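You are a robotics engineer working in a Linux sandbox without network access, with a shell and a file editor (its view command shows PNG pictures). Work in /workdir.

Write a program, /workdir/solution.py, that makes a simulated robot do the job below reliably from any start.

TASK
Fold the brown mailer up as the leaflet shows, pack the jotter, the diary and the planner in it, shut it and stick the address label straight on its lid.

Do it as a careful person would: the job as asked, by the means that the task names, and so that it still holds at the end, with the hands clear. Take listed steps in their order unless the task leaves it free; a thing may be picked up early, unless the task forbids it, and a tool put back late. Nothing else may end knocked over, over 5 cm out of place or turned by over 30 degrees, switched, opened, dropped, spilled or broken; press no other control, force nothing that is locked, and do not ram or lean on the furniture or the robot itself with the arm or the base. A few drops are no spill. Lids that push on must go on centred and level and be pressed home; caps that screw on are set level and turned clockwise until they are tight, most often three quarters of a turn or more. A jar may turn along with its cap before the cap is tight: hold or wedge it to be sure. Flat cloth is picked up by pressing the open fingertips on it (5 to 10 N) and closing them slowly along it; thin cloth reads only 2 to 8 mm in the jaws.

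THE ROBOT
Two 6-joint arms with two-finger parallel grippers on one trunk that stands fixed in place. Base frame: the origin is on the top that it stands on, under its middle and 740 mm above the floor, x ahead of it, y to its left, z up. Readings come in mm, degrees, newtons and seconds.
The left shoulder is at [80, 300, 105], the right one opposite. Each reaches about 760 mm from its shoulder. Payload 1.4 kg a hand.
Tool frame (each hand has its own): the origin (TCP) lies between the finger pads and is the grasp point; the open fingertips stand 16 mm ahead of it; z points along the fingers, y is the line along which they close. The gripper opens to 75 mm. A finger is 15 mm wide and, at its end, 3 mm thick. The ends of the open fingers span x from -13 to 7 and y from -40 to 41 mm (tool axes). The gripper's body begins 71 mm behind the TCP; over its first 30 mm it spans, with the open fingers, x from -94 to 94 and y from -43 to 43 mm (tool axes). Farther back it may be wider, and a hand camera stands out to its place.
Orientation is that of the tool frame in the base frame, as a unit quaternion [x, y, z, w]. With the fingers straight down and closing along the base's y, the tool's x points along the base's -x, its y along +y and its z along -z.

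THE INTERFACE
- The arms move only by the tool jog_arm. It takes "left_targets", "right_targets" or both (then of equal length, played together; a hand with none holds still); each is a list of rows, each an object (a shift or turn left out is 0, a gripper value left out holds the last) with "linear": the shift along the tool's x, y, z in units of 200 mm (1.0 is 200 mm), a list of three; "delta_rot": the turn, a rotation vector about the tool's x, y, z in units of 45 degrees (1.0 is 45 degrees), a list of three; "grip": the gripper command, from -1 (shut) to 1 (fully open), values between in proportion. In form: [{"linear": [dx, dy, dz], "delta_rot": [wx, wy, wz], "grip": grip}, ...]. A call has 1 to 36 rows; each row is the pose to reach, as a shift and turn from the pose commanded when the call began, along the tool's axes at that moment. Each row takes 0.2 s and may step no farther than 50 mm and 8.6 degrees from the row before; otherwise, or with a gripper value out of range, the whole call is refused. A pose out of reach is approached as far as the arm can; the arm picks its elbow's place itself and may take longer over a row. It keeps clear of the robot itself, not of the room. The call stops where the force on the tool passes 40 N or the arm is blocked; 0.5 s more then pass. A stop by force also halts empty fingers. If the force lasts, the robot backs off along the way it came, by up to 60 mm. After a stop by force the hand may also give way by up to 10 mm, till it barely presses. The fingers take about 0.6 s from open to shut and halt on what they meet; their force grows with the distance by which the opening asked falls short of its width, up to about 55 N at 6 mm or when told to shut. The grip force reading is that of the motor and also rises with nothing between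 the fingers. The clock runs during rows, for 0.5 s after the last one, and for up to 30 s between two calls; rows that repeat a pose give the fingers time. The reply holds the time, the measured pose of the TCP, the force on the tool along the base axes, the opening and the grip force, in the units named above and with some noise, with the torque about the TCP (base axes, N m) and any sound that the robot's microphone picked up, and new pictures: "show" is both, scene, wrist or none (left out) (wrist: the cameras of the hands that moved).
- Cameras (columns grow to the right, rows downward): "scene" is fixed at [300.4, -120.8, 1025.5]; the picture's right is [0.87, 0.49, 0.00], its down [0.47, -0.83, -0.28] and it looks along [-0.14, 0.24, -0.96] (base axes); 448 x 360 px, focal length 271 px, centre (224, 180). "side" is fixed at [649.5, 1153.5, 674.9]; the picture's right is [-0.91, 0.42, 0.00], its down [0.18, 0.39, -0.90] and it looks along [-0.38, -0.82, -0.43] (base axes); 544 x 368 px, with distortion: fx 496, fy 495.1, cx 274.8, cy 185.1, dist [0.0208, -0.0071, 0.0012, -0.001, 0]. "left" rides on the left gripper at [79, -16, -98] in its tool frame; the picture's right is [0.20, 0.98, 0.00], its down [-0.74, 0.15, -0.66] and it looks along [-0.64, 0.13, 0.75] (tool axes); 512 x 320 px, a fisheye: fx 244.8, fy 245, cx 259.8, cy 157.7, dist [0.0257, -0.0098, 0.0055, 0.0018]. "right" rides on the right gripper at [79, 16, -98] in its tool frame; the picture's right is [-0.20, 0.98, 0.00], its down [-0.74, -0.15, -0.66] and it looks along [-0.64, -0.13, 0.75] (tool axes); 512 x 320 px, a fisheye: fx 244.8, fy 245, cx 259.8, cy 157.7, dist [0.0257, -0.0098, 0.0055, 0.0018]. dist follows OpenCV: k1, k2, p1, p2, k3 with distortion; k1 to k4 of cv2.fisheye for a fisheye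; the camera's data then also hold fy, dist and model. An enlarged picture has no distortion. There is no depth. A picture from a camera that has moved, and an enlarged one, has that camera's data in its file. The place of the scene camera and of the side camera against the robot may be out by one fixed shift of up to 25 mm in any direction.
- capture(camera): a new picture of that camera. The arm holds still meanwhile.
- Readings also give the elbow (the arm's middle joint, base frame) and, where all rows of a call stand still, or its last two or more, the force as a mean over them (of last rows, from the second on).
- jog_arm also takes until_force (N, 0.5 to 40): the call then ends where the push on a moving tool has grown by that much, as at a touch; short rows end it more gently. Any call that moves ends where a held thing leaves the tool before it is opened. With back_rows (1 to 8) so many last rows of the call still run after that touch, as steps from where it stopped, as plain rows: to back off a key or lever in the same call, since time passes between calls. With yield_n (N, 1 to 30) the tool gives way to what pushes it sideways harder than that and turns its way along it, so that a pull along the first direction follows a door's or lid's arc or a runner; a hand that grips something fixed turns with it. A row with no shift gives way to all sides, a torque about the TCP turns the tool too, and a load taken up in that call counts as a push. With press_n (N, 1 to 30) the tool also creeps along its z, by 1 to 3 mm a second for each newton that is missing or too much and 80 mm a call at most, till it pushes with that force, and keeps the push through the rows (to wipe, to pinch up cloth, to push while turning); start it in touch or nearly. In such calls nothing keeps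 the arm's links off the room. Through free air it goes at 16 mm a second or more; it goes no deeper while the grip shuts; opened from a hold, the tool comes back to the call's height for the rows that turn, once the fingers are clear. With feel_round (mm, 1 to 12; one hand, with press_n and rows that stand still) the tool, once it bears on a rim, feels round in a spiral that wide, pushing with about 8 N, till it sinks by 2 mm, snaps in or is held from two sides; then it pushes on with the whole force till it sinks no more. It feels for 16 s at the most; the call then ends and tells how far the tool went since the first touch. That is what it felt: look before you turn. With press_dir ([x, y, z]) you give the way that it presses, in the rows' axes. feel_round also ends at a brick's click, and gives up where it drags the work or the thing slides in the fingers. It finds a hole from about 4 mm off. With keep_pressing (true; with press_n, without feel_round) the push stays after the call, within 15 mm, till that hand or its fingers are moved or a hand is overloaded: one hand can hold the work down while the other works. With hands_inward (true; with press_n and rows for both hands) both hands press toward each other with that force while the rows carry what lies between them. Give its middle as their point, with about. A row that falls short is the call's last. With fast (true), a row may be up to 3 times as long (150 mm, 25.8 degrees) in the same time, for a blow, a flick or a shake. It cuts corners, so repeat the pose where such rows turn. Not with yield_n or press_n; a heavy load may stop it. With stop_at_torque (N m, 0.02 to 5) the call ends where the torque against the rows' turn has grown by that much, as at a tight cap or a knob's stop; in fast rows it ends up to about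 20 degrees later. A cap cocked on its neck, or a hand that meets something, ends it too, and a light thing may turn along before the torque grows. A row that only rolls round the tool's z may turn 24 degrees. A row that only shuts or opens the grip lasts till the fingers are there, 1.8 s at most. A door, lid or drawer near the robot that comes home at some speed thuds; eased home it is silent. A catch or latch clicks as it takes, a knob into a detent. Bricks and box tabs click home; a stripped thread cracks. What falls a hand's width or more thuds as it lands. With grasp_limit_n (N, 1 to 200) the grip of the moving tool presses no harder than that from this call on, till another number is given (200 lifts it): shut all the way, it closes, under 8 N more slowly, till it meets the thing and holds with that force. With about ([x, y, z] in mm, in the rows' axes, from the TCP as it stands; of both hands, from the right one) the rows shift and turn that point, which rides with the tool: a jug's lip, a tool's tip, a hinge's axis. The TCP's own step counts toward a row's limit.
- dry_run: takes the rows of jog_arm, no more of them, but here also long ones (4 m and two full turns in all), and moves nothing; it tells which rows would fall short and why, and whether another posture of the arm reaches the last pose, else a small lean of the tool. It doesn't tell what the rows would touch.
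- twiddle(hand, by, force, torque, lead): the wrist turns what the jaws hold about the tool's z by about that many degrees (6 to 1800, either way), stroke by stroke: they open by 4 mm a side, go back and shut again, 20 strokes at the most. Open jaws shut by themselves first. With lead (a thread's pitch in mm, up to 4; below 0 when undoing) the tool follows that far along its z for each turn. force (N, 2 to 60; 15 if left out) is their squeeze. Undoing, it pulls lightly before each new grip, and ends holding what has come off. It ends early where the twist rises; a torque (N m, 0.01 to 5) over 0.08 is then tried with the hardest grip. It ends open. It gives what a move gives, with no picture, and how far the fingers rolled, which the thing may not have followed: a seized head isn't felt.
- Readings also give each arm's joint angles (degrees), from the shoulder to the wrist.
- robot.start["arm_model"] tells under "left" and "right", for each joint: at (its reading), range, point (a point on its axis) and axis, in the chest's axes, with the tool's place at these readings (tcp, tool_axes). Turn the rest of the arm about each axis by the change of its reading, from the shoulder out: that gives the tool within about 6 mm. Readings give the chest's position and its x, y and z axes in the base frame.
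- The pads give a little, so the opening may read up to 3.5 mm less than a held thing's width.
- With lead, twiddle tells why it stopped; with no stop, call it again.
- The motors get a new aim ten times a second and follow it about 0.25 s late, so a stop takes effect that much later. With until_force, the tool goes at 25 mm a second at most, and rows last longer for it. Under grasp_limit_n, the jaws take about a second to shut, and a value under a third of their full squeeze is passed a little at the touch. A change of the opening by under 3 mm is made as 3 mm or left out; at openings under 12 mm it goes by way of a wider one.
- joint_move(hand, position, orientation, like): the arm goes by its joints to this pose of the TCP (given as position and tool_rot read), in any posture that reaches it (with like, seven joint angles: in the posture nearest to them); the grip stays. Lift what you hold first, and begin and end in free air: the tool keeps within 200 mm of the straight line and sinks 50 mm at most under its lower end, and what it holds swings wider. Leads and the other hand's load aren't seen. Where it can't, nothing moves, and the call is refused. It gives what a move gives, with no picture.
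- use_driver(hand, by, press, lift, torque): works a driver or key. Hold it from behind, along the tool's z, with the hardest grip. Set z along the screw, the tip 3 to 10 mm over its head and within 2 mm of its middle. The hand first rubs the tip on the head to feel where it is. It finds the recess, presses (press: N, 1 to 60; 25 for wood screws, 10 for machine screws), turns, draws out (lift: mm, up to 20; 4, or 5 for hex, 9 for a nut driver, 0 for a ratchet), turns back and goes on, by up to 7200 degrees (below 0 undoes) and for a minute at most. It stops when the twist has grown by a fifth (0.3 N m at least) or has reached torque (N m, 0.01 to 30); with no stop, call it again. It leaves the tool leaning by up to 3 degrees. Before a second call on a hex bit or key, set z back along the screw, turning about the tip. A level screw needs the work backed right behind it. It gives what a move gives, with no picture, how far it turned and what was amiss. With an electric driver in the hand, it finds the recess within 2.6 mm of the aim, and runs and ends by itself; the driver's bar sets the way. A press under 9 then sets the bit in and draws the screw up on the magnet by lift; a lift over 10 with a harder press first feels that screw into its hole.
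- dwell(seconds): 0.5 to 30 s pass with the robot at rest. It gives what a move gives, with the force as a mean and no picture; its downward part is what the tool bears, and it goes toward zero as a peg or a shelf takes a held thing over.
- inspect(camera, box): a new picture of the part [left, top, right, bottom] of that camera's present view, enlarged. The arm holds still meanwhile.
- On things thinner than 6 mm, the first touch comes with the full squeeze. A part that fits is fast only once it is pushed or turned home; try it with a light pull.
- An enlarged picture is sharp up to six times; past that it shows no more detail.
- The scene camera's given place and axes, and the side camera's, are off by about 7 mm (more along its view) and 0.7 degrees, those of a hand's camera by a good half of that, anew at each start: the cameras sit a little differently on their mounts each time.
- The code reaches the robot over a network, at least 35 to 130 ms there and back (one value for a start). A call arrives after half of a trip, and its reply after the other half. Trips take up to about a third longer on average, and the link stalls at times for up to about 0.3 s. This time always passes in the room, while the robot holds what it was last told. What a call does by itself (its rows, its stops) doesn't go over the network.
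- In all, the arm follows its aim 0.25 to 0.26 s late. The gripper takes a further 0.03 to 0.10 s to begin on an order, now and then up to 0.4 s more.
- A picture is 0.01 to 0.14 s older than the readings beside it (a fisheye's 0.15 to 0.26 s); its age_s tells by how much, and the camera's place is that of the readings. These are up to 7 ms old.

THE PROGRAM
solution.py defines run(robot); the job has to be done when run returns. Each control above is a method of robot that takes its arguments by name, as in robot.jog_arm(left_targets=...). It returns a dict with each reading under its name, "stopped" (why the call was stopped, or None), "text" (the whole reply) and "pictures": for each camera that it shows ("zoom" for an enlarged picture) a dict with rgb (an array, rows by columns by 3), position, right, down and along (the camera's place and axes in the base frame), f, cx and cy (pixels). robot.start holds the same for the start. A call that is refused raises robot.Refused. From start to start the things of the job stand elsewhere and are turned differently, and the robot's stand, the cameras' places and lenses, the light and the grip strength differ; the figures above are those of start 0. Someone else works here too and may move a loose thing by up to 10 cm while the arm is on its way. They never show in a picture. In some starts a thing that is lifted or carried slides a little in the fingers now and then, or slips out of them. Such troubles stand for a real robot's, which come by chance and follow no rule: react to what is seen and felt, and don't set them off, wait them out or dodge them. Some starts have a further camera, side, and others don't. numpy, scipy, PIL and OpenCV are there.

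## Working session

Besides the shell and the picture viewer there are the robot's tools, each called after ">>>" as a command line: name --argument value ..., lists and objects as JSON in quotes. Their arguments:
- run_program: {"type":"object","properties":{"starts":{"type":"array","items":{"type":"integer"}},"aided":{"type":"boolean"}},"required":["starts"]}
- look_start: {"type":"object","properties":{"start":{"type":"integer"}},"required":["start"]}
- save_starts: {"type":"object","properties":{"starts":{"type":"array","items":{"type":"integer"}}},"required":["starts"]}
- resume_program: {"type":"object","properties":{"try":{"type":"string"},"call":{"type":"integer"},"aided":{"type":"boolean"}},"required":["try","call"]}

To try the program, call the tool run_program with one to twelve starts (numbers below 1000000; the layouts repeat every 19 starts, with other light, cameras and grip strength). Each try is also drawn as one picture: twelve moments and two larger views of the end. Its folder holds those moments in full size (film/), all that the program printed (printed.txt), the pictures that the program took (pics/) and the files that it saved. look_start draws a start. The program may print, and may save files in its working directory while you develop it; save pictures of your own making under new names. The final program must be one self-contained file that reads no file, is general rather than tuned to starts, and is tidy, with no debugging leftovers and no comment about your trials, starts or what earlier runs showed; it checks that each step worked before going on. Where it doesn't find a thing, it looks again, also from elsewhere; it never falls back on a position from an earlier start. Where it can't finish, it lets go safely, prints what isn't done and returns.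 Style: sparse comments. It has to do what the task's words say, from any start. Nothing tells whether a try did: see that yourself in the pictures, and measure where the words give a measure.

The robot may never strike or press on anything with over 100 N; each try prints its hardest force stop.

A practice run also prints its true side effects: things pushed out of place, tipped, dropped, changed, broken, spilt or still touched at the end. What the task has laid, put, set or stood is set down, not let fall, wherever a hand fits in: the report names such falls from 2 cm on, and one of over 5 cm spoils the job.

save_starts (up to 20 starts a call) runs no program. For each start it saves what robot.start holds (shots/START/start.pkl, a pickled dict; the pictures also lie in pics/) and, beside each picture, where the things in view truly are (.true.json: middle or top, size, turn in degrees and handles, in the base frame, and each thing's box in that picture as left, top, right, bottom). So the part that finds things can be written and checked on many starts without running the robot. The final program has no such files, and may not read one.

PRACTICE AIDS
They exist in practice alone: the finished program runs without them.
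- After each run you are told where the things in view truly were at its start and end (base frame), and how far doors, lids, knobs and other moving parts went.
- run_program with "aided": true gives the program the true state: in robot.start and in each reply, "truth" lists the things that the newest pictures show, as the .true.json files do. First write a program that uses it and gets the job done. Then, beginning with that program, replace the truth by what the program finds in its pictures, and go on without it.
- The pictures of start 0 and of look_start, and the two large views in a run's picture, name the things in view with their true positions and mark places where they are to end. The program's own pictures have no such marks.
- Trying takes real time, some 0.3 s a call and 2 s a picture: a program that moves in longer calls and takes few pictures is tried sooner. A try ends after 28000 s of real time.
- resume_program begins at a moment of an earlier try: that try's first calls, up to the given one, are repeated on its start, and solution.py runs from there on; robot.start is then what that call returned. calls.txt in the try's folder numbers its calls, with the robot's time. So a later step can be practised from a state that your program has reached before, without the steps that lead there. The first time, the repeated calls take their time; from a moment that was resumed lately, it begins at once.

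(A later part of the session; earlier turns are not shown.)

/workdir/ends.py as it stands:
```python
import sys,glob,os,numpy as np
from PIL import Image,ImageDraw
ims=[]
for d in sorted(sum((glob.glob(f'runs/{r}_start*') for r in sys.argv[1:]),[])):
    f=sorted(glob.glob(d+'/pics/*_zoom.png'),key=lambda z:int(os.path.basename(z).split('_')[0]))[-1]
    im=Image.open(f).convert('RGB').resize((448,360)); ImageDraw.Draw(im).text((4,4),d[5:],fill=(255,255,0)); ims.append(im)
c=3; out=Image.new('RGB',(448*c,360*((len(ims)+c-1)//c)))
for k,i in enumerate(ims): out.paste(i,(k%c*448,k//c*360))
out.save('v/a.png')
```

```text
truly, at the start (base frame, mm): brown mailer middle [234.0, 171.0, 2.0], turned 86.0 degrees; jotter middle [255.0, -159.0, 8.0], turned 106.0 degrees; brown mailer inside top [230.0, 171.0, 3.0], turned 86.0 degrees; diary middle [142.0, -140.0, 8.0], turned 112.0 degrees; planner middle [30.0, -107.0, 8.0], turned 93.0 degrees; address label middle [65.0, 536.0, 75.0], turned 104.0 degrees; brown mailer right front ear middle [332.0, 286.0, 2.0], turned to -0.0 degrees (shut 90.0, open 0.0); brown mailer front wall middle [325.0, 165.0, 2.0], turned to 0.0 degrees (shut 90.0, open 0.0); brown mailer right outer wall middle [242.0, 302.0, 2.0], turned to -0.0 degrees (shut 90.0, open 0.0); brown mailer right wall top middle [245.0, 338.0, 2.0], turned to 0.0 degrees (shut 90.0, open 0.0); brown mailer right inner wall middle [247.0, 373.0, 2.0], turned to 0.0 degrees (shut 90.0, open 0.0); spare roller middle [208.0, -300.0, 17.0], turned 90.0 degrees; brown mailer right back ear middle [152.0, 298.0, 2.0], turned to 0.0 degrees (shut 90.0, open 0.0); nylon spacer middle [148.0, -450.0, 122.0], turned 90.0 degrees; rubber roller middle [148.0, -450.0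, 145.0], turned 90.0 degrees; worn roller middle [148.0, -450.0, 99.0], turned 90.0 degrees
truly, at the end (base frame, mm): brown mailer middle [224.0, 96.0, 2.0], turned 150.0 degrees; jotter middle [225.0, 103.0, 11.0], turned 60.0 degrees; brown mailer inside top [222.0, 93.0, 3.0], turned 150.0 degrees; diary middle [226.0, 101.0, 26.0], turned 60.0 degrees; planner middle [224.0, 103.0, 42.0], turned 61.0 degrees; address label middle [224.0, 95.0, 66.0], turned -28.0 degrees; spare roller middle [208.0, -300.0, 17.0], turned 90.0 degrees; brown mailer left back ear middle [291.0, 21.0, 32.0], turned to 89.5 degrees (shut 90.0, open 0.0); brown mailer left wall top middle [307.0, 49.0, 67.0], turned to 79.9 degrees (shut 90.0, open 0.0); spindle nut middle [148.0, -450.0, 191.0], turned 90.0 degrees; bronze bush middle [148.0, -450.0, 178.0], turned 90.0 degrees; steel collar middle [148.0, -450.0, 167.0], turned 90.0 degrees; rubber roller middle [148.0, -450.0, 145.0], turned 90.0 degrees; brown mailer left outer wall middle [310.0, 48.0, 34.0], turned to 89.7 degrees (shut 90.0, open 0.0); nylon spacer middle [148.0, -450.0, 122.0], turned 90.0 degrees; brown mailer left inner wall middle [304.0, 51.0, 36.0], turned to 99.4 degrees (shut 90.0, open 0.0)
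truly, parts that move: brown mailer right front ear turns from 90 (shut) to 0 (open) degrees: -0 at the start, -38.5 to 163.7 on the way, 89.5 at the end; brown mailer front wall turns from 90 (shut) to 0 (open) degrees: 0 at the start, 0 to 150.8 on the way, 89.3 at the end; brown mailer right outer wall turns from 90 (shut) to 0 (open) degrees: -0 at the start, -0 to 90.6 on the way, 89.6 at the end; brown mailer right wall top turns from 90 (shut) to 0 (open) degrees: 0 at the start, 0 to 82.6 on the way, 82.6 at the end; brown mailer right inner wall turns from 90 (shut) to 0 (open) degrees: 0 at the start, 0 to 105.7 on the way, 96.8 at the end; brown mailer right back ear turns from 90 (shut) to 0 (open) degrees: 0 at the start, -13.5 to 162.2 on the way, 89.5 at the end; brown mailer left front ear turns from 90 (shut) to 0 (open) degrees: -0 at the start, -38.5 to 160 on the way, 89.5 at the end; brown mailer left outer wall turns from 90 (shut) to 0 (open) degrees: -0 at the start, -0.1 to 90.7 on the way, 89.7 at the end
The mailer is folded, packed, shut and labelled.

start 190: the program ran to its end; ended at 1479 s after 534 calls; force stops 0; side effects: none; picture: runs/091_start190/film.png
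truly, at the start (base frame, mm): brown mailer middle [207.0, 160.0, 2.0], turned 93.0 degrees; jotter middle [252.0, -154.0, 8.0], turned 119.0 degrees; brown mailer inside top [203.0, 160.0, 3.0], turned 93.0 degrees; diary middle [135.0, -105.0, 8.0], turned 88.0 degrees; planner middle [26.0, -101.0, 8.0], turned 79.0 degrees; address label middle [49.0, 506.0, 75.0], turned 91.0 degrees; brown mailer right front ear middle [290.0, 286.0, 2.0], turned to -0.0 degrees (shut 90.0, open 0.0); brown mailer front wall middle [298.0, 165.0, 2.0], turned to 0.0 degrees (shut 90.0, open 0.0); spare roller middle [208.0, -300.0, 17.0], turned 90.0 degrees; brown mailer right outer wall middle [200.0, 291.0, 2.0], turned to -0.0 degrees (shut 90.0, open 0.0); brown mailer right wall top middle [198.0, 327.0, 2.0], turned to 0.0 degrees (shut 90.0, open 0.0); brown mailer right inner wall middle [196.0, 362.0, 2.0], turned to 0.0 degrees (shut 90.0, open 0.0); nylon spacer middle [148.0, -450.0, 122.0], turned 90.0 degrees; rubber roller middle [148.0, -450.0, 145.0], turned 90.0 degrees; worn roller middle [148.0, -450.0, 99.0], turned 90.0 degrees; steel collar middle [148.0, -450.0, 167.0], turned 90.0 degrees
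truly, at the end (base frame, mm): brown mailer middle [242.0, 100.0, 2.0], turned 151.0 degrees; jotter middle [240.0, 104.0, 11.0], turned 67.0 degrees; brown mailer inside top [240.0, 96.0, 3.0], turned 151.0 degrees; diary middle [246.0, 101.0, 26.0], turned 60.0 degrees; planner middle [245.0, 100.0, 42.0], turned 62.0 degrees; address label middle [243.0, 96.0, 66.0], turned -31.0 degrees; spare roller middle [208.0, -300.0, 17.0], turned 90.0 degrees; brown mailer left back ear middle [310.0, 25.0, 32.0], turned to 89.5 degrees (shut 90.0, open 0.0); brown mailer left wall top middle [325.0, 53.0, 67.0], turned to 82.0 degrees (shut 90.0, open 0.0); spindle nut middle [148.0, -450.0, 191.0], turned 90.0 degrees; bronze bush middle [148.0, -450.0, 178.0], turned 90.0 degrees; steel collar middle [148.0, -450.0, 167.0], turned 90.0 degrees; rubber roller middle [148.0, -450.0, 145.0], turned 90.0 degrees; nylon spacer middle [148.0, -450.0, 122.0], turned 90.0 degrees; brown mailer left outer wall middle [328.0, 52.0, 34.0], turned to 89.6 degrees (shut 90.0, open 0.0); worn roller middle [148.0, -450.0, 99.0], turned 90.0 degrees
truly, parts that move: brown mailer right front ear turns from 90 (shut) to 0 (open) degrees: -0 at the start, -30.9 to 162.9 on the way, 89.5 at the end; brown mailer front wall turns from 90 (shut) to 0 (open) degrees: 0 at the start, 0 to 149 on the way, 89.4 at the end; brown mailer right outer wall turns from 90 (shut) to 0 (open) degrees: -0 at the start, -0 to 90.6 on the way, 89.6 at the end; brown mailer right wall top turns from 90 (shut) to 0 (open) degrees: 0 at the start, 0 to 83.5 on the way, 83.3 at the end; brown mailer right inner wall turns from 90 (shut) to 0 (open) degrees: 0 at the start, 0 to 107.9 on the way, 96.1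 at the end; brown mailer left inner wall turns from 90 (shut) to 0 (open) degrees: 0 at the start, 0 to 107.2 on the way, 97.3 at the end; brown mailer back wall turns from 90 (shut) to 0 (open) degrees: -0 at the start, -1.3 to 148.2 on the way, 91 at the end; brown mailer right back ear turns from 90 (shut) to 0 (open) degrees: 0 at the start, -13.9 to 164.9 on the way, 89.5 at the end
The mailer is folded, packed, shut and labelled.

start 191: the program ran to its end; ended at 1409 s after 519 calls; force stops 0; side effects: none; picture: runs/091_start191/film.png
truly, at the start (base frame, mm): brown mailer middle [240.0, 153.0, 2.0], turned 84.0 degrees; jotter middle [303.0, -129.0, 8.0], turned 105.0 degrees; brown mailer inside top [236.0, 154.0, 3.0], turned 84.0 degrees; diary middle [193.0, -196.0, 8.0], turned 93.0 degrees; planner middle [83.0, -112.0, 8.0], turned 106.0 degrees; address label middle [217.0, 475.0, 75.0], turned 107.0 degrees; brown mailer right front ear middle [341.0, 265.0, 2.0], turned to -0.0 degrees (shut 90.0, open 0.0); spare roller middle [258.0, -350.0, 17.0], turned 90.0 degrees; brown mailer right wall top middle [256.0, 319.0, 2.0], turned to 0.0 degrees (shut 90.0, open 0.0); brown mailer right outer wall middle [253.0, 284.0, 2.0], turned to -0.0 degrees (shut 90.0, open 0.0); brown mailer right inner wall middle [259.0, 354.0, 2.0], turned to 0.0 degrees (shut 90.0, open 0.0); brown mailer front wall middle [331.0, 144.0, 2.0], turned to 0.0 degrees (shut 90.0, open 0.0); brown mailer right back ear middle [162.0, 283.0, 2.0], turned to 0.0 degrees (shut 90.0, open 0.0); nylon spacer middle [198.0, -500.0, 122.0], turned 90.0 degrees; rubber roller middle [198.0, -500.0, 145.0], turned 90.0 degrees; worn roller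 middle [198.0, -500.0, 99.0], turned 90.0 degrees
truly, at the end (base frame, mm): brown mailer middle [234.0, 96.0, 2.0], turned 147.0 degrees; jotter middle [237.0, 101.0, 11.0], turned 60.0 degrees; brown mailer inside top [232.0, 93.0, 3.0], turned 147.0 degrees; diary middle [247.0, 94.0, 26.0], turned -123.0 degrees; planner middle [234.0, 100.0, 42.0], turned 58.0 degrees; address label middle [236.0, 93.0, 66.0], turned -33.0 degrees; spare roller middle [258.0, -350.0, 17.0], turned 90.0 degrees; label feeder middle [176.0, 462.0, 38.0], turned 107.0 degrees; spindle nut middle [198.0, -500.0, 191.0], turned 90.0 degrees; bronze bush middle [198.0, -500.0, 178.0], turned 90.0 degrees; steel collar middle [198.0, -500.0, 167.0], turned 90.0 degrees; rubber roller middle [198.0, -500.0, 145.0], turned 90.0 degrees; nylon spacer middle [198.0, -500.0, 122.0], turned 90.0 degrees; worn roller middle [198.0, -500.0, 99.0], turned 90.0 degrees; nylon spacer middle [198.0, -500.0, 76.0], turned 90.0 degrees; brown mailer left back ear middle [297.0, 18.0, 32.0], turned to 89.5 degrees (shut 90.0, open 0.0)
truly, parts that move: brown mailer right front ear turns from 90 (shut) to 0 (open) degrees: -0 at the start, -33.3 to 163.5 on the way, 89.5 at the end; brown mailer right wall top turns from 90 (shut) to 0 (open) degrees: 0 at the start, 0 to 84.2 on the way, 84.1 at the end; brown mailer right outer wall turns from 90 (shut) to 0 (open) degrees: -0 at the start, -0 to 90.6 on the way, 89.6 at the end; brown mailer right inner wall turns from 90 (shut) to 0 (open) degrees: 0 at the start, 0 to 99.5 on the way, 95.2 at the end; brown mailer front wall turns from 90 (shut) to 0 (open) degrees: 0 at the start, 0 to 149.6 on the way, 89.3 at the end; brown mailer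 right back ear turns from 90 (shut) to 0 (open) degrees: 0 at the start, -13.7 to 164.4 on the way, 89.5 at the end; brown mailer left front ear turns from 90 (shut) to 0 (open) degrees: -0 at the start, -33.3 to 164.4 on the way, 89.5 at the end; brown mailer left outer wall turns from 90 (shut) to 0 (open) degrees: -0 at the start, -0 to 90.8 on the way, 89.6 at the end
The mailer is folded, packed, shut and labelled.

start 192: the program ran to its end; ended at 1521 s after 545 calls; force stops 0; side effects: none; picture: runs/091_start192/film.png
truly, at the start (base frame, mm): brown mailer middle [249.0, 128.0, 2.0], turned 118.0 degrees; jotter middle [296.0, -147.0, 8.0], turned 74.0 degrees; brown mailer inside top [246.0, 127.0, 3.0], turned 118.0 degrees; diary middle [179.0, -147.0, 8.0], turned 99.0 degrees; planner middle [71.0, -163.0, 8.0], turned 81.0 degrees; address label middle [236.0, 465.0, 75.0], turned 100.0 degrees; brown mailer right front ear middle [272.0, 278.0, 2.0], turned to -0.0 degrees (shut 90.0, open 0.0); brown mailer front wall middle [330.0, 171.0, 2.0], turned to 0.0 degrees (shut 90.0, open 0.0); spare roller middle [258.0, -350.0, 17.0], turned 90.0 degrees; brown mailer right outer wall middle [188.0, 244.0, 2.0], turned to -0.0 degrees (shut 90.0, open 0.0); brown mailer right wall top middle [171.0, 276.0, 2.0], turned to 0.0 degrees (shut 90.0, open 0.0); brown mailer left front ear middle [385.0, 63.0, 2.0], turned to -0.0 degrees (shut 90.0, open 0.0); brown mailer right inner wall middle [155.0, 307.0, 2.0], turned to 0.0 degrees (shut 90.0, open 0.0); label feeder middle [194.0, 458.0, 38.0], turned 100.0 degrees; brown mailer left inner wall middle [343.0, -50.0, 2.0], turned to 0.0 degrees (shut 90.0, open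 0.0); rubber roller middle [198.0, -500.0, 145.0], turned 90.0 degrees
truly, at the end (base frame, mm): brown mailer middle [239.0, 100.0, 2.0], turned 143.0 degrees; jotter middle [245.0, 103.0, 11.0], turned 56.0 degrees; brown mailer inside top [237.0, 97.0, 3.0], turned 143.0 degrees; diary middle [243.0, 103.0, 26.0], turned 52.0 degrees; planner middle [244.0, 103.0, 42.0], turned 55.0 degrees; address label middle [245.0, 103.0, 66.0], turned -36.0 degrees; spare roller middle [258.0, -350.0, 17.0], turned 90.0 degrees; label feeder middle [194.0, 458.0, 38.0], turned 100.0 degrees; rubber roller middle [198.0, -500.0, 145.0], turned 90.0 degrees; worn roller middle [198.0, -500.0, 99.0], turned 90.0 degrees; brown mailer left wall top middle [315.0, 43.0, 67.0], turned to 82.3 degrees (shut 90.0, open 0.0); brown mailer left back ear middle [296.0, 17.0, 32.0], turned to 89.5 degrees (shut 90.0, open 0.0); rubber roller middle [198.0, -500.0, 53.0], turned 90.0 degrees; brown mailer left outer wall middle [318.0, 41.0, 34.0], turned to 89.6 degrees (shut 90.0, open 0.0); brown mailer left inner wall middle [312.0, 45.0, 35.0], turned to 97.0 degrees (shut 90.0, open 0.0); brown mailer left lid wing middle [304.0, 50.0, 41.0], turned to 102.9 degrees (shut 90.0, open 0.0)
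truly, parts that move: brown mailer right front ear turns from 90 (shut) to 0 (open) degrees: -0 at the start, -38.4 to 167.3 on the way, 89.5 at the end; brown mailer front wall turns from 90 (shut) to 0 (open) degrees: 0 at the start, 0 to 150.8 on the way, 89.3 at the end; brown mailer right outer wall turns from 90 (shut) to 0 (open) degrees: -0 at the start, -0 to 90.7 on the way, 89.6 at the end; brown mailer right wall top turns from 90 (shut) to 0 (open) degrees: 0 at the start, 0 to 83.5 on the way, 83.3 at the end; brown mailer left front ear turns from 90 (shut) to 0 (open) degrees: -0 at the start, -38.4 to 163.9 on the way, 89.5 at the end; brown mailer right inner wall turns from 90 (shut) to 0 (open) degrees: 0 at the start, 0 to 109 on the way, 96.1 at the end; brown mailer left inner wall turns from 90 (shut) to 0 (open) degrees: 0 at the start, 0 to 108.9 on the way, 97 at the end; brown mailer left wall top turns from 90 (shut) to 0 (open) degrees: 0 at the start, -0.1 to 82.4 on the way, 82.3 at the end
The mailer is folded, packed, shut and labelled.

start 193: the program ran to its end; ended at 1407 s after 515 calls; force stops 0; side effects: none; picture: runs/091_start193/film.png
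truly, at the start (base frame, mm): brown mailer middle [256.0, 107.0, 2.0], turned 91.0 degrees; jotter middle [296.0, -214.0, 8.0], turned 100.0 degrees; brown mailer inside top [252.0, 107.0, 3.0], turned 91.0 degrees; diary middle [177.0, -162.0, 8.0], turned 73.0 degrees; planner middle [56.0, -124.0, 8.0], turned 72.0 degrees; address label middle [224.0, 481.0, 75.0], turned 107.0 degrees; brown mailer right front ear middle [344.0, 229.0, 2.0], turned to -0.0 degrees (shut 90.0, open 0.0); spare roller middle [258.0, -350.0, 17.0], turned 90.0 degrees; brown mailer right inner wall middle [253.0, 309.0, 2.0], turned to 0.0 degrees (shut 90.0, open 0.0); brown mailer right wall top middle [254.0, 274.0, 2.0], turned to 0.0 degrees (shut 90.0, open 0.0); brown mailer right outer wall middle [254.0, 238.0, 2.0], turned to -0.0 degrees (shut 90.0, open 0.0); brown mailer front wall middle [347.0, 108.0, 2.0], turned to 0.0 degrees (shut 90.0, open 0.0); brown mailer right back ear middle [164.0, 226.0, 2.0], turned to 0.0 degrees (shut 90.0, open 0.0); brown mailer left inner wall middle [259.0, -95.0, 2.0], turned to 0.0 degrees (shut 90.0, open 0.0); nylon spacer middle [198.0, -500.0, 122.0], turned 90.0 degrees; rubber roller middle [198.0, -500.0, 145.0], turned 90.0 degrees
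truly, at the end (base frame, mm): brown mailer middle [233.0, 101.0, 2.0], turned 146.0 degrees; jotter middle [233.0, 103.0, 11.0], turned 55.0 degrees; brown mailer inside top [231.0, 97.0, 3.0], turned 146.0 degrees; diary middle [236.0, 101.0, 26.0], turned -124.0 degrees; planner middle [229.0, 106.0, 42.0], turned 56.0 degrees; address label middle [235.0, 102.0, 66.0], turned -34.0 degrees; spare roller middle [258.0, -350.0, 17.0], turned 90.0 degrees; label feeder middle [183.0, 469.0, 38.0], turned 107.0 degrees; spindle nut middle [198.0, -500.0, 191.0], turned 90.0 degrees; bronze bush middle [198.0, -500.0, 178.0], turned 90.0 degrees; steel collar middle [198.0, -500.0, 167.0], turned 90.0 degrees; rubber roller middle [198.0, -500.0, 145.0], turned 90.0 degrees; nylon spacer middle [198.0, -500.0, 122.0], turned 90.0 degrees; worn roller middle [198.0, -500.0, 99.0], turned 90.0 degrees; brown mailer left wall top middle [312.0, 47.0, 67.0], turned to 82.8 degrees (shut 90.0, open 0.0); brown mailer left back ear middle [293.0, 21.0, 32.0], turned to 89.5 degrees (shut 90.0, open 0.0)
truly, parts that move: brown mailer right front ear turns from 90 (shut) to 0 (open) degrees: -0 at the start, -31.9 to 161.7 on the way, 89.5 at the end; brown mailer right inner wall turns from 90 (shut) to 0 (open) degrees: 0 at the start, 0 to 111.6 on the way, 96.2 at the end; brown mailer right wall top turns from 90 (shut) to 0 (open) degrees: 0 at the start, 0 to 83.3 on the way, 83.1 at the end; brown mailer right outer wall turns from 90 (shut) to 0 (open) degrees: -0 at the start, -0 to 90.6 on the way, 89.6 at the end; brown mailer front wall turns from 90 (shut) to 0 (open) degrees: 0 at the start, 0 to 149.3 on the way, 89.3 at the end; brown mailer right back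 ear turns from 90 (shut) to 0 (open) degrees: 0 at the start, -13.9 to 162.7 on the way, 89.5 at the end; brown mailer left inner wall turns from 90 (shut) to 0 (open) degrees: 0 at the start, 0 to 99 on the way, 96.5 at the end; brown mailer back wall turns from 90 (shut) to 0 (open) degrees: -0 at the start, -0.8 to 148.2 on the way, 91 at the end
The mailer is folded, packed, shut and labelled.

start 194: the program ran to its end; ended at 1590 s after 611 calls; force stops 0; side effects: none; picture: runs/091_start194/film.png
truly, at the start (base frame, mm): brown mailer middle [182.0, 125.0, 2.0], turned 100.0 degrees; jotter middle [239.0, -173.0, 8.0], turned 91.0 degrees; brown mailer inside top [178.0, 124.0, 3.0], turned 100.0 degrees; diary middle [135.0, -195.0, 8.0], turned 86.0 degrees; planner middle [5.0, -100.0, 8.0], turned 99.0 degrees; address label middle [235.0, 454.0, 75.0], turned 83.0 degrees; brown mailer right front ear middle [249.0, 260.0, 2.0], turned to -0.0 degrees (shut 90.0, open 0.0); spare roller middle [208.0, -350.0, 17.0], turned 90.0 degrees; brown mailer front wall middle [271.0, 141.0, 2.0], turned to 0.0 degrees (shut 90.0, open 0.0); brown mailer right outer wall middle [158.0, 254.0, 2.0], turned to -0.0 degrees (shut 90.0, open 0.0); brown mailer right wall top middle [152.0, 289.0, 2.0], turned to 0.0 degrees (shut 90.0, open 0.0); label feeder middle [192.0, 460.0, 38.0], turned 83.0 degrees; brown mailer right inner wall middle [146.0, 324.0, 2.0], turned to 0.0 degrees (shut 90.0, open 0.0); brown mailer left inner wall middle [217.0, -74.0, 2.0], turned to 0.0 degrees (shut 90.0, open 0.0); brown mailer left front ear middle [292.0, 21.0, 2.0], turned to -0.0 degrees (shut 90.0, open 0.0); worn roller middle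 [148.0, -500.0, 99.0], turned 90.0 degrees
truly, at the end (base frame, mm): brown mailer middle [225.0, 85.0, 2.0], turned 139.0 degrees; jotter middle [229.0, 87.0, 11.0], turned -130.0 degrees; brown mailer inside top [223.0, 82.0, 3.0], turned 139.0 degrees; diary middle [229.0, 85.0, 26.0], turned 49.0 degrees; planner middle [228.0, 89.0, 42.0], turned 49.0 degrees; address label middle [227.0, 80.0, 66.0], turned -42.0 degrees; label feeder middle [193.0, 460.0, 38.0], turned 83.0 degrees; spare roller middle [208.0, -350.0, 17.0], turned 90.0 degrees; brown mailer left wall top middle [297.0, 22.0, 67.0], turned to 79.1 degrees (shut 90.0, open 0.0); brown mailer left back ear middle [276.0, -2.0, 32.0], turned to 89.5 degrees (shut 90.0, open 0.0); brown mailer left outer wall middle [300.0, 20.0, 34.0], turned to 89.7 degrees (shut 90.0, open 0.0); brown mailer left inner wall middle [294.0, 25.0, 36.0], turned to 100.2 degrees (shut 90.0, open 0.0); brown mailer left lid wing middle [286.0, 30.0, 41.0], turned to 103.0 degrees (shut 90.0, open 0.0); brown mailer left front ear middle [319.0, 47.0, 33.0], turned to 89.5 degrees (shut 90.0, open 0.0); worn roller middle [148.0, -500.0, 99.0], turned 90.0 degrees; rubber roller middle [148.0, -500.0, 53.0], turned 90.0 degrees
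truly, parts that move: brown mailer right front ear turns from 90 (shut) to 0 (open) degrees: -0 at the start, -40.1 to 165.8 on the way, 89.5 at the end; brown mailer front wall turns from 90 (shut) to 0 (open) degrees: 0 at the start, 0 to 151.2 on the way, 89.3 at the end; brown mailer right outer wall turns from 90 (shut) to 0 (open) degrees: -0 at the start, -0 to 90.6 on the way, 89.6 at the end; brown mailer right wall top turns from 90 (shut) to 0 (open) degrees: 0 at the start, 0 to 81.4 on the way, 81.3 at the end; brown mailer right inner wall turns from 90 (shut) to 0 (open) degrees: 0 at the start, 0 to 112 on the way, 98 at the end; brown mailer left inner wall turns from 90 (shut) to 0 (open) degrees: 0 at the start, 0 to 111.5 on the way, 100.2 at the end; brown mailer left front ear turns from 90 (shut) to 0 (open) degrees: -0 at the start, -40.1 to 163.5 on the way, 89.5 at the end; brown mailer left wall top turns from 90 (shut) to 0 (open) degrees: 0 at the start, 0 to 80.4 on the way, 79.1 at the end
The mailer is folded, packed, shut and labelled.
```

```bash
cd /workdir && python3 ends.py 091
```

```text
(no output)
```

View /workdir/runs/091_start187/film.png

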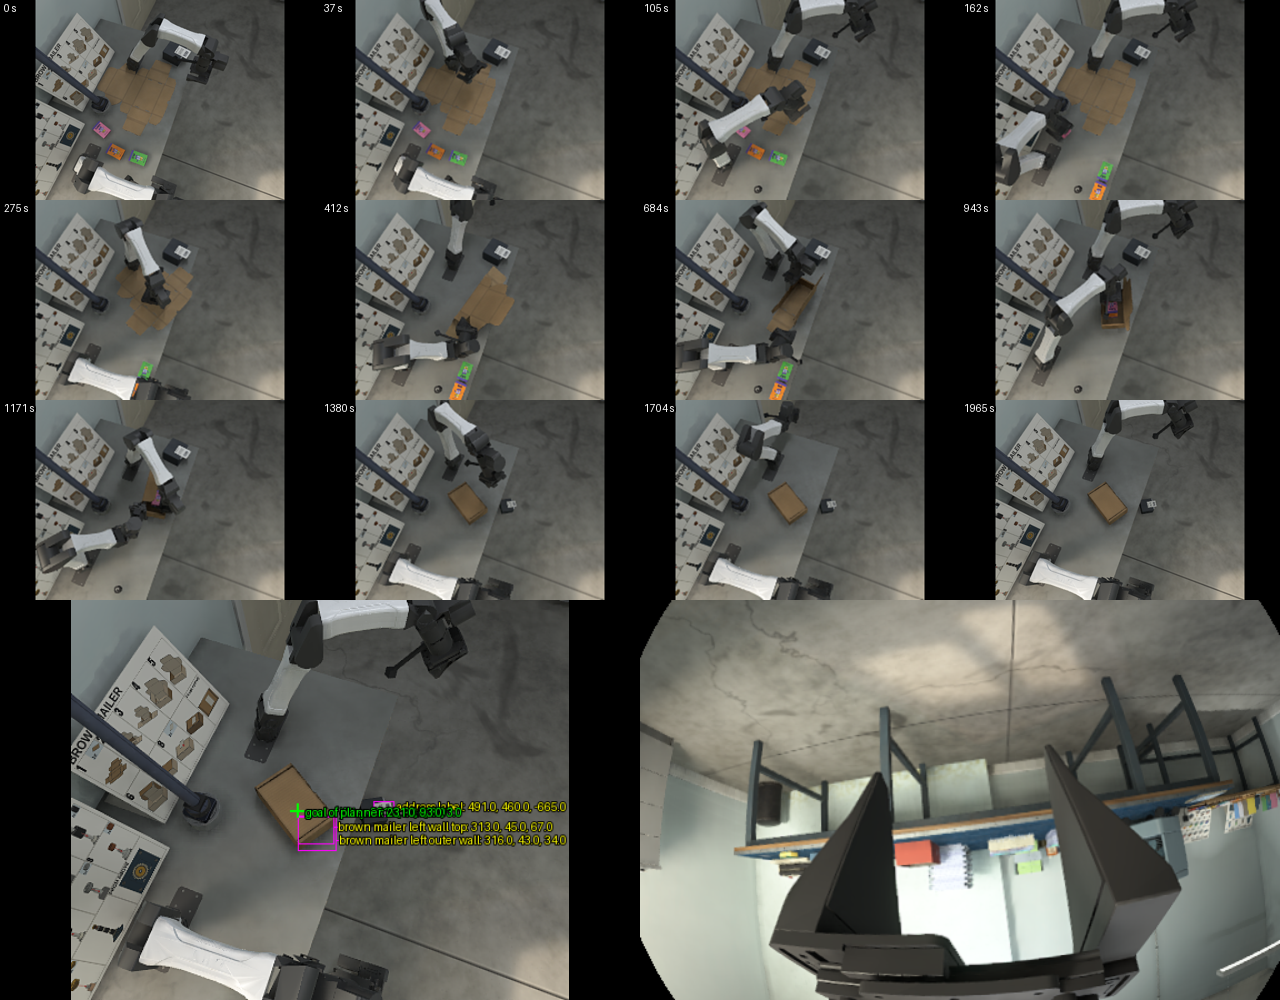

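View /workdir/runs/091_start188/film.png

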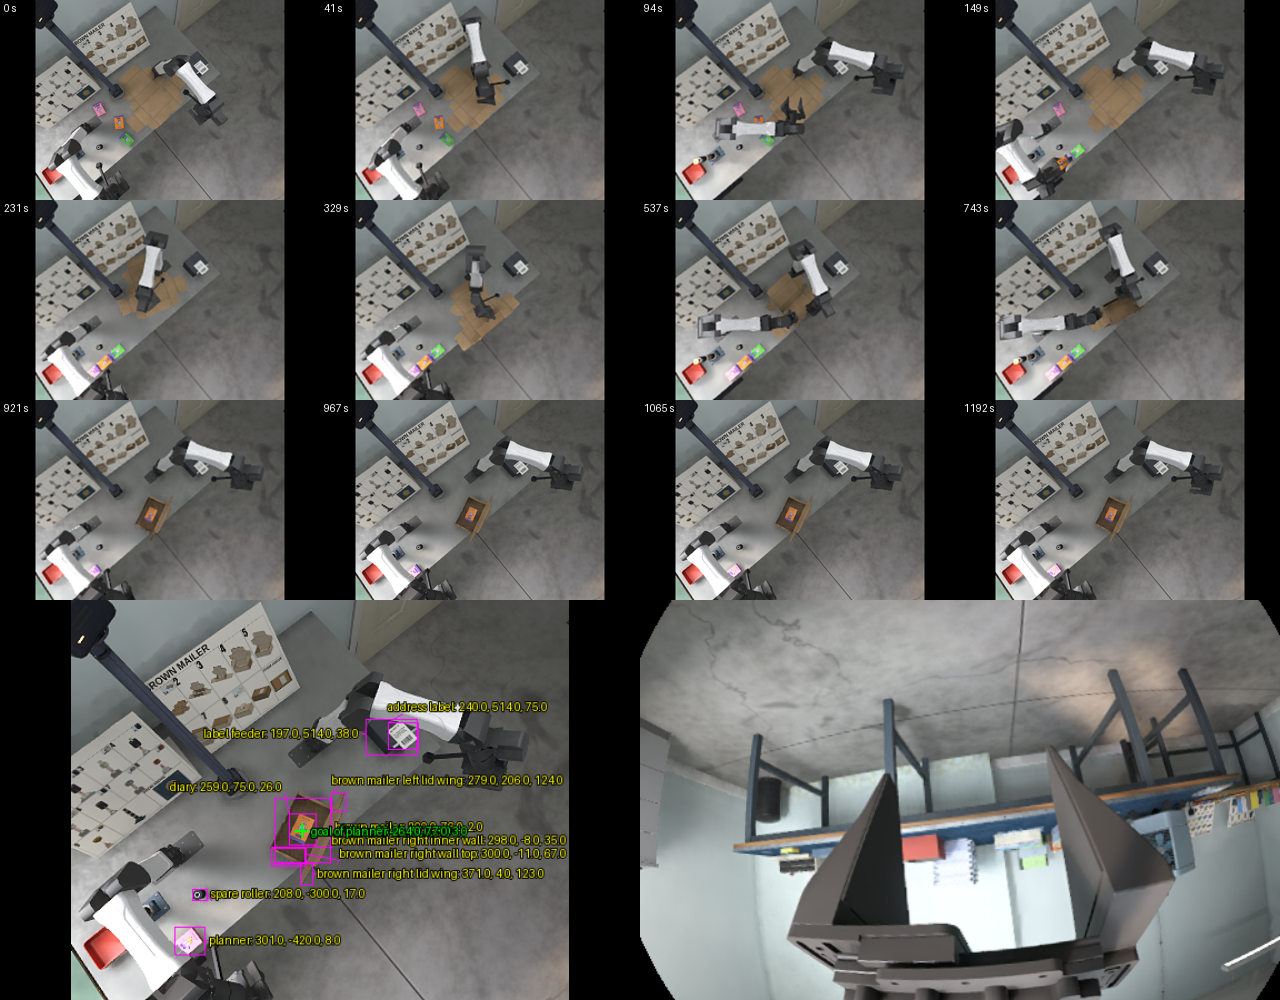

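```bash
cd /workdir && cat fp.py; for r in 187 188; do ls runs/091_start$r/pics | grep png | sort -n | tr '\n' ' '; echo; done
```

```text
"""fp.py RUN from to [cols] [width]: the pictures of a final run between these calls"""
import sys,glob,os
import numpy as np,cv2
from PIL import Image
d='/workdir/runs/'+sys.argv[1]; a,b=int(sys.argv[2]),int(sys.argv[3]); cols=int(sys.argv[4]) if len(sys.argv)>4 else 4; W=int(sys.argv[5]) if len(sys.argv)>5 else 320
calls=[l.split() for l in open(d+'/calls.txt') if l[0].isdigit()]
fs=sorted([f for f in glob.glob(d+'/pics/*.png') if not os.path.basename(f).startswith('000')],key=lambda z:int(os.path.basename(z).split('_')[0]))
cs=[c for c in calls if c[3] in('inspect','capture')]
ims=[]
for c,f in zip(cs,fs[len(fs)-len(cs):]):
    if a<=int(c[0])<=b:
        im=np.array(Image.open(f).convert('RGB')); im=cv2.resize(im,(W,int(W*im.shape[0]/im.shape[1])),interpolation=cv2.INTER_AREA)
        cv2.putText(im,f'{c[0]} {c[1]}',(4,14),0,0.45,(255,255,0),1); ims.append(im)
h=max(i.shape[0] for i in ims); out=np.zeros((h*((len(ims)+cols-1)//cols),W*cols,3),'u1')
for k,i in enumerate(ims): out[k//cols*h:k//cols*h+i.shape[0],k%cols*W:k%cols*W+W]=i
Image.fromarray(out).save('/workdir/v/a.png'); print(len(ims),out.shape)
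000_left.png 000_right.png 000_scene.png 000_side.png 002_scene.png 003_zoom.png 007_left.png 011_left.png 013_left.png 016_left.png 019_left.png 023_left.png 026_left.png 028_left.png 032_right.png 036_right.png 038_right.png 041_right.png 043_right.png 047_right.png 050_right.png 052_right.png 055_zoom.png 056_zoom.png 057_zoom.png 058_zoom.png 061_zoom.png 063_right.png 076_right.png 090_right.png 104_zoom.png 105_zoom.png 111_zoom.png 112_zoom.png 124_zoom.png 125_zoom.png 132_zoom.png 133_zoom.png 142_zoom.png 143_zoom.png 149_zoom.png 150_zoom.png 155_zoom.png 156_zoom.png 163_zoom.png 173_zoom.png 177_zoom.png 186_zoom.png 207_zoom.png 212_zoom.png 217_zoom.png 226_zoom.png 235_zoom.png 245_zoom.png 247_zoom.png 256_zoom.png 260_zoom.png 277_zoom.png 281_zoom.png 289_zoom.png 298_zoom.png 306_zoom.png 315_zoom.png 318_zoom.png 323_zoom.png 340_zoom.png 343_zoom.png 352_zoom.png 355_right.png 361_zoom.png 367_zoom.png 368_zoom.png 369_zoom.png 372_right.png 379_zoom.png 384_zoom.png 385_zoom.png 386_zoom.png 389_right.png 397_zoom.png 403_zoom.png 404_zoom.png 405_zoom.png 410_zoom.png 415_zoom.png 430_zoom.png 434_zoom.png 441_zoom.png 456_zoom.png 474_zoom.png 478_zoom.png 489_zoom.png 493_right.png 497_zoom.png 500_zoom.png 501_zoom.png 502_zoom.png 507_zoom.png 511_left.png 514_zoom.png 517_zoom.png 518_zoom.png 522_left.png 531_zoom.png 535_zoom.png 536_zoom.png 538_zoom.png 541_zoom.png 542_zoom.png 546_left.png 550_zoom.png 552_zoom.png 553_zoom.png 557_left.png 566_zoom.png 570_zoom.png 571_zoom.png 573_zoom.png 576_zoom.png 577_zoom.png 581_left.png 585_zoom.png 588_zoom.png 589_zoom.png 593_left.png 600_zoom.png 604_zoom.png 605_zoom.png 607_zoom.png 609_zoom.png 610_zoom.png 618_zoom.png 619_zoom.png 623_left.png 627_zoom.png 629_zoom.png 630_zoom.png 634_left.png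 642_zoom.png 646_zoom.png 647_zoom.png 649_zoom.png 651_zoom.png 652_zoom.png 656_left.png 659_zoom.png 662_zoom.png 663_zoom.png 667_left.png 674_zoom.png 677_zoom.png 679_zoom.png 681_zoom.png 684_zoom.png 685_zoom.png 690_left.png 693_zoom.png 695_zoom.png 696_zoom.png 700_left.png 709_zoom.png 712_zoom.png 713_zoom.png 715_zoom.png 717_zoom.png 718_zoom.png 725_zoom.png 726_zoom.png 730_left.png 733_zoom.png 736_zoom.png 737_zoom.png 740_left.png 748_zoom.png 753_zoom.png 754_zoom.png 756_zoom.png 758_zoom.png 759_zoom.png 764_left.png 767_zoom.png 770_zoom.png 771_zoom.png 775_left.png 784_zoom.png 788_zoom.png 789_zoom.png 791_zoom.png 793_zoom.png 794_zoom.png 799_left.png 802_zoom.png 804_zoom.png 805_zoom.png 808_left.png 816_zoom.png 820_zoom.png 821_zoom.png 823_zoom.png 825_zoom.png 826_zoom.png 
000_left.png 000_right.png 000_scene.png 000_side.png 002_scene.png 003_zoom.png 006_left.png 010_left.png 013_left.png 016_left.png 018_left.png 022_left.png 025_left.png 028_left.png 034_right.png 037_right.png 039_right.png 042_right.png 045_right.png 049_right.png 052_right.png 054_right.png 058_zoom.png 059_zoom.png 060_zoom.png 061_zoom.png 064_zoom.png 067_right.png 081_right.png 095_right.png 110_zoom.png 111_zoom.png 119_zoom.png 120_zoom.png 127_zoom.png 128_zoom.png 139_zoom.png 140_zoom.png 146_zoom.png 147_zoom.png 152_zoom.png 163_zoom.png 166_zoom.png 176_zoom.png 197_zoom.png 202_zoom.png 207_zoom.png 218_zoom.png 226_zoom.png 236_zoom.png 238_zoom.png 247_zoom.png 253_zoom.png 269_zoom.png 274_zoom.png 282_zoom.png 291_zoom.png 299_zoom.png 309_zoom.png 312_zoom.png 318_zoom.png 332_zoom.png 336_zoom.png 345_zoom.png 348_right.png 353_zoom.png 360_zoom.png 361_zoom.png 362_zoom.png 365_right.png 372_zoom.png 379_zoom.png 380_zoom.png 381_zoom.png 384_right.png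 385_zoom.png 388_scene.png 390_right.png 391_zoom.png 394_scene.png 396_right.png 398_right.png 399_zoom.png 401_scene.png 404_right.png 405_zoom.png 407_right.png 413_zoom.png 416_scene.png 420_right.png 421_zoom.png 424_scene.png 426_right.png 434_right.png 445_right.png 446_zoom.png 450_scene.png 453_right.png 455_right.png 457_right.png 462_left.png 465_left.png 474_zoom.png 475_zoom.png 476_zoom.png 477_zoom.png 478_scene.png 481_right.png 483_right.png 485_right.png 490_left.png 493_left.png 502_zoom.png 503_zoom.png 504_zoom.png 505_zoom.png 506_scene.png 508_right.png 510_right.png 512_right.png 516_left.png 518_left.png 
```

```bash
cd /workdir && python3 fp.py 091_start187 440 505 4 330 && sed -n 440,500p runs/091_start187/calls.txt | tr '\n' ';'; cp v/a.png v/b.png; python3 fp.py 091_start188 340 425 4 330
```

```text
22 (1590, 1320, 3)
440 1257.9 s jog_arm;441 1258.0 s capture;442 1261.6 s jog_arm;443 1268.0 s jog_arm;444 1269.0 s jog_arm;445 1269.1 s inspect;446 1271.3 s jog_arm;447 1272.3 s jog_arm;448 1272.4 s inspect;449 1272.6 s inspect;450 1272.8 s inspect;451 1274.1 s jog_arm;452 1276.3 s jog_arm;453 1283.1 s jog_arm;454 1284.7 s jog_arm;455 1284.7 s inspect;456 1286.1 s jog_arm;457 1294.2 s jog_arm;458 1296.0 s jog_arm;459 1296.0 s capture;460 1303.9 s jog_arm;461 1306.7 s jog_arm;462 1306.8 s inspect;463 1309.0 s jog_arm;464 1309.1 s inspect;465 1309.3 s inspect;466 1317.2 s jog_arm;467 1318.6 s jog_arm;468 1319.6 s jog_arm;469 1319.7 s capture;470 1321.5 s jog_arm;471 1323.3 s jog_arm;472 1324.3 s jog_arm;473 1325.3 s jog_arm;474 1326.3 s jog_arm;475 1327.3 s jog_arm;476 1329.3 s jog_arm;477 1332.1 s jog_arm;478 1332.2 s inspect;479 1340.1 s jog_arm;480 1347.9 s jog_arm;481 1348.9 s jog_arm;482 1349.0 s inspect;483 1349.3 s inspect;484 1355.5 s jog_arm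;485 1355.6 s inspect;486 1357.8 s jog_arm;487 1358.9 s jog_arm;488 1359.0 s inspect;489 1359.2 s inspect;490 1360.3 s jog_arm;491 1368.1 s jog_arm;492 1369.5 s jog_arm;493 1369.6 s capture;494 1377.5 s jog_arm;495 1380.2 s jog_arm;496 1380.3 s inspect;497 1382.5 s jog_arm;498 1382.6 s inspect;499 1382.8 s inspect;500 1390.8 s jog_arm;27 (1855, 1320, 3)
```

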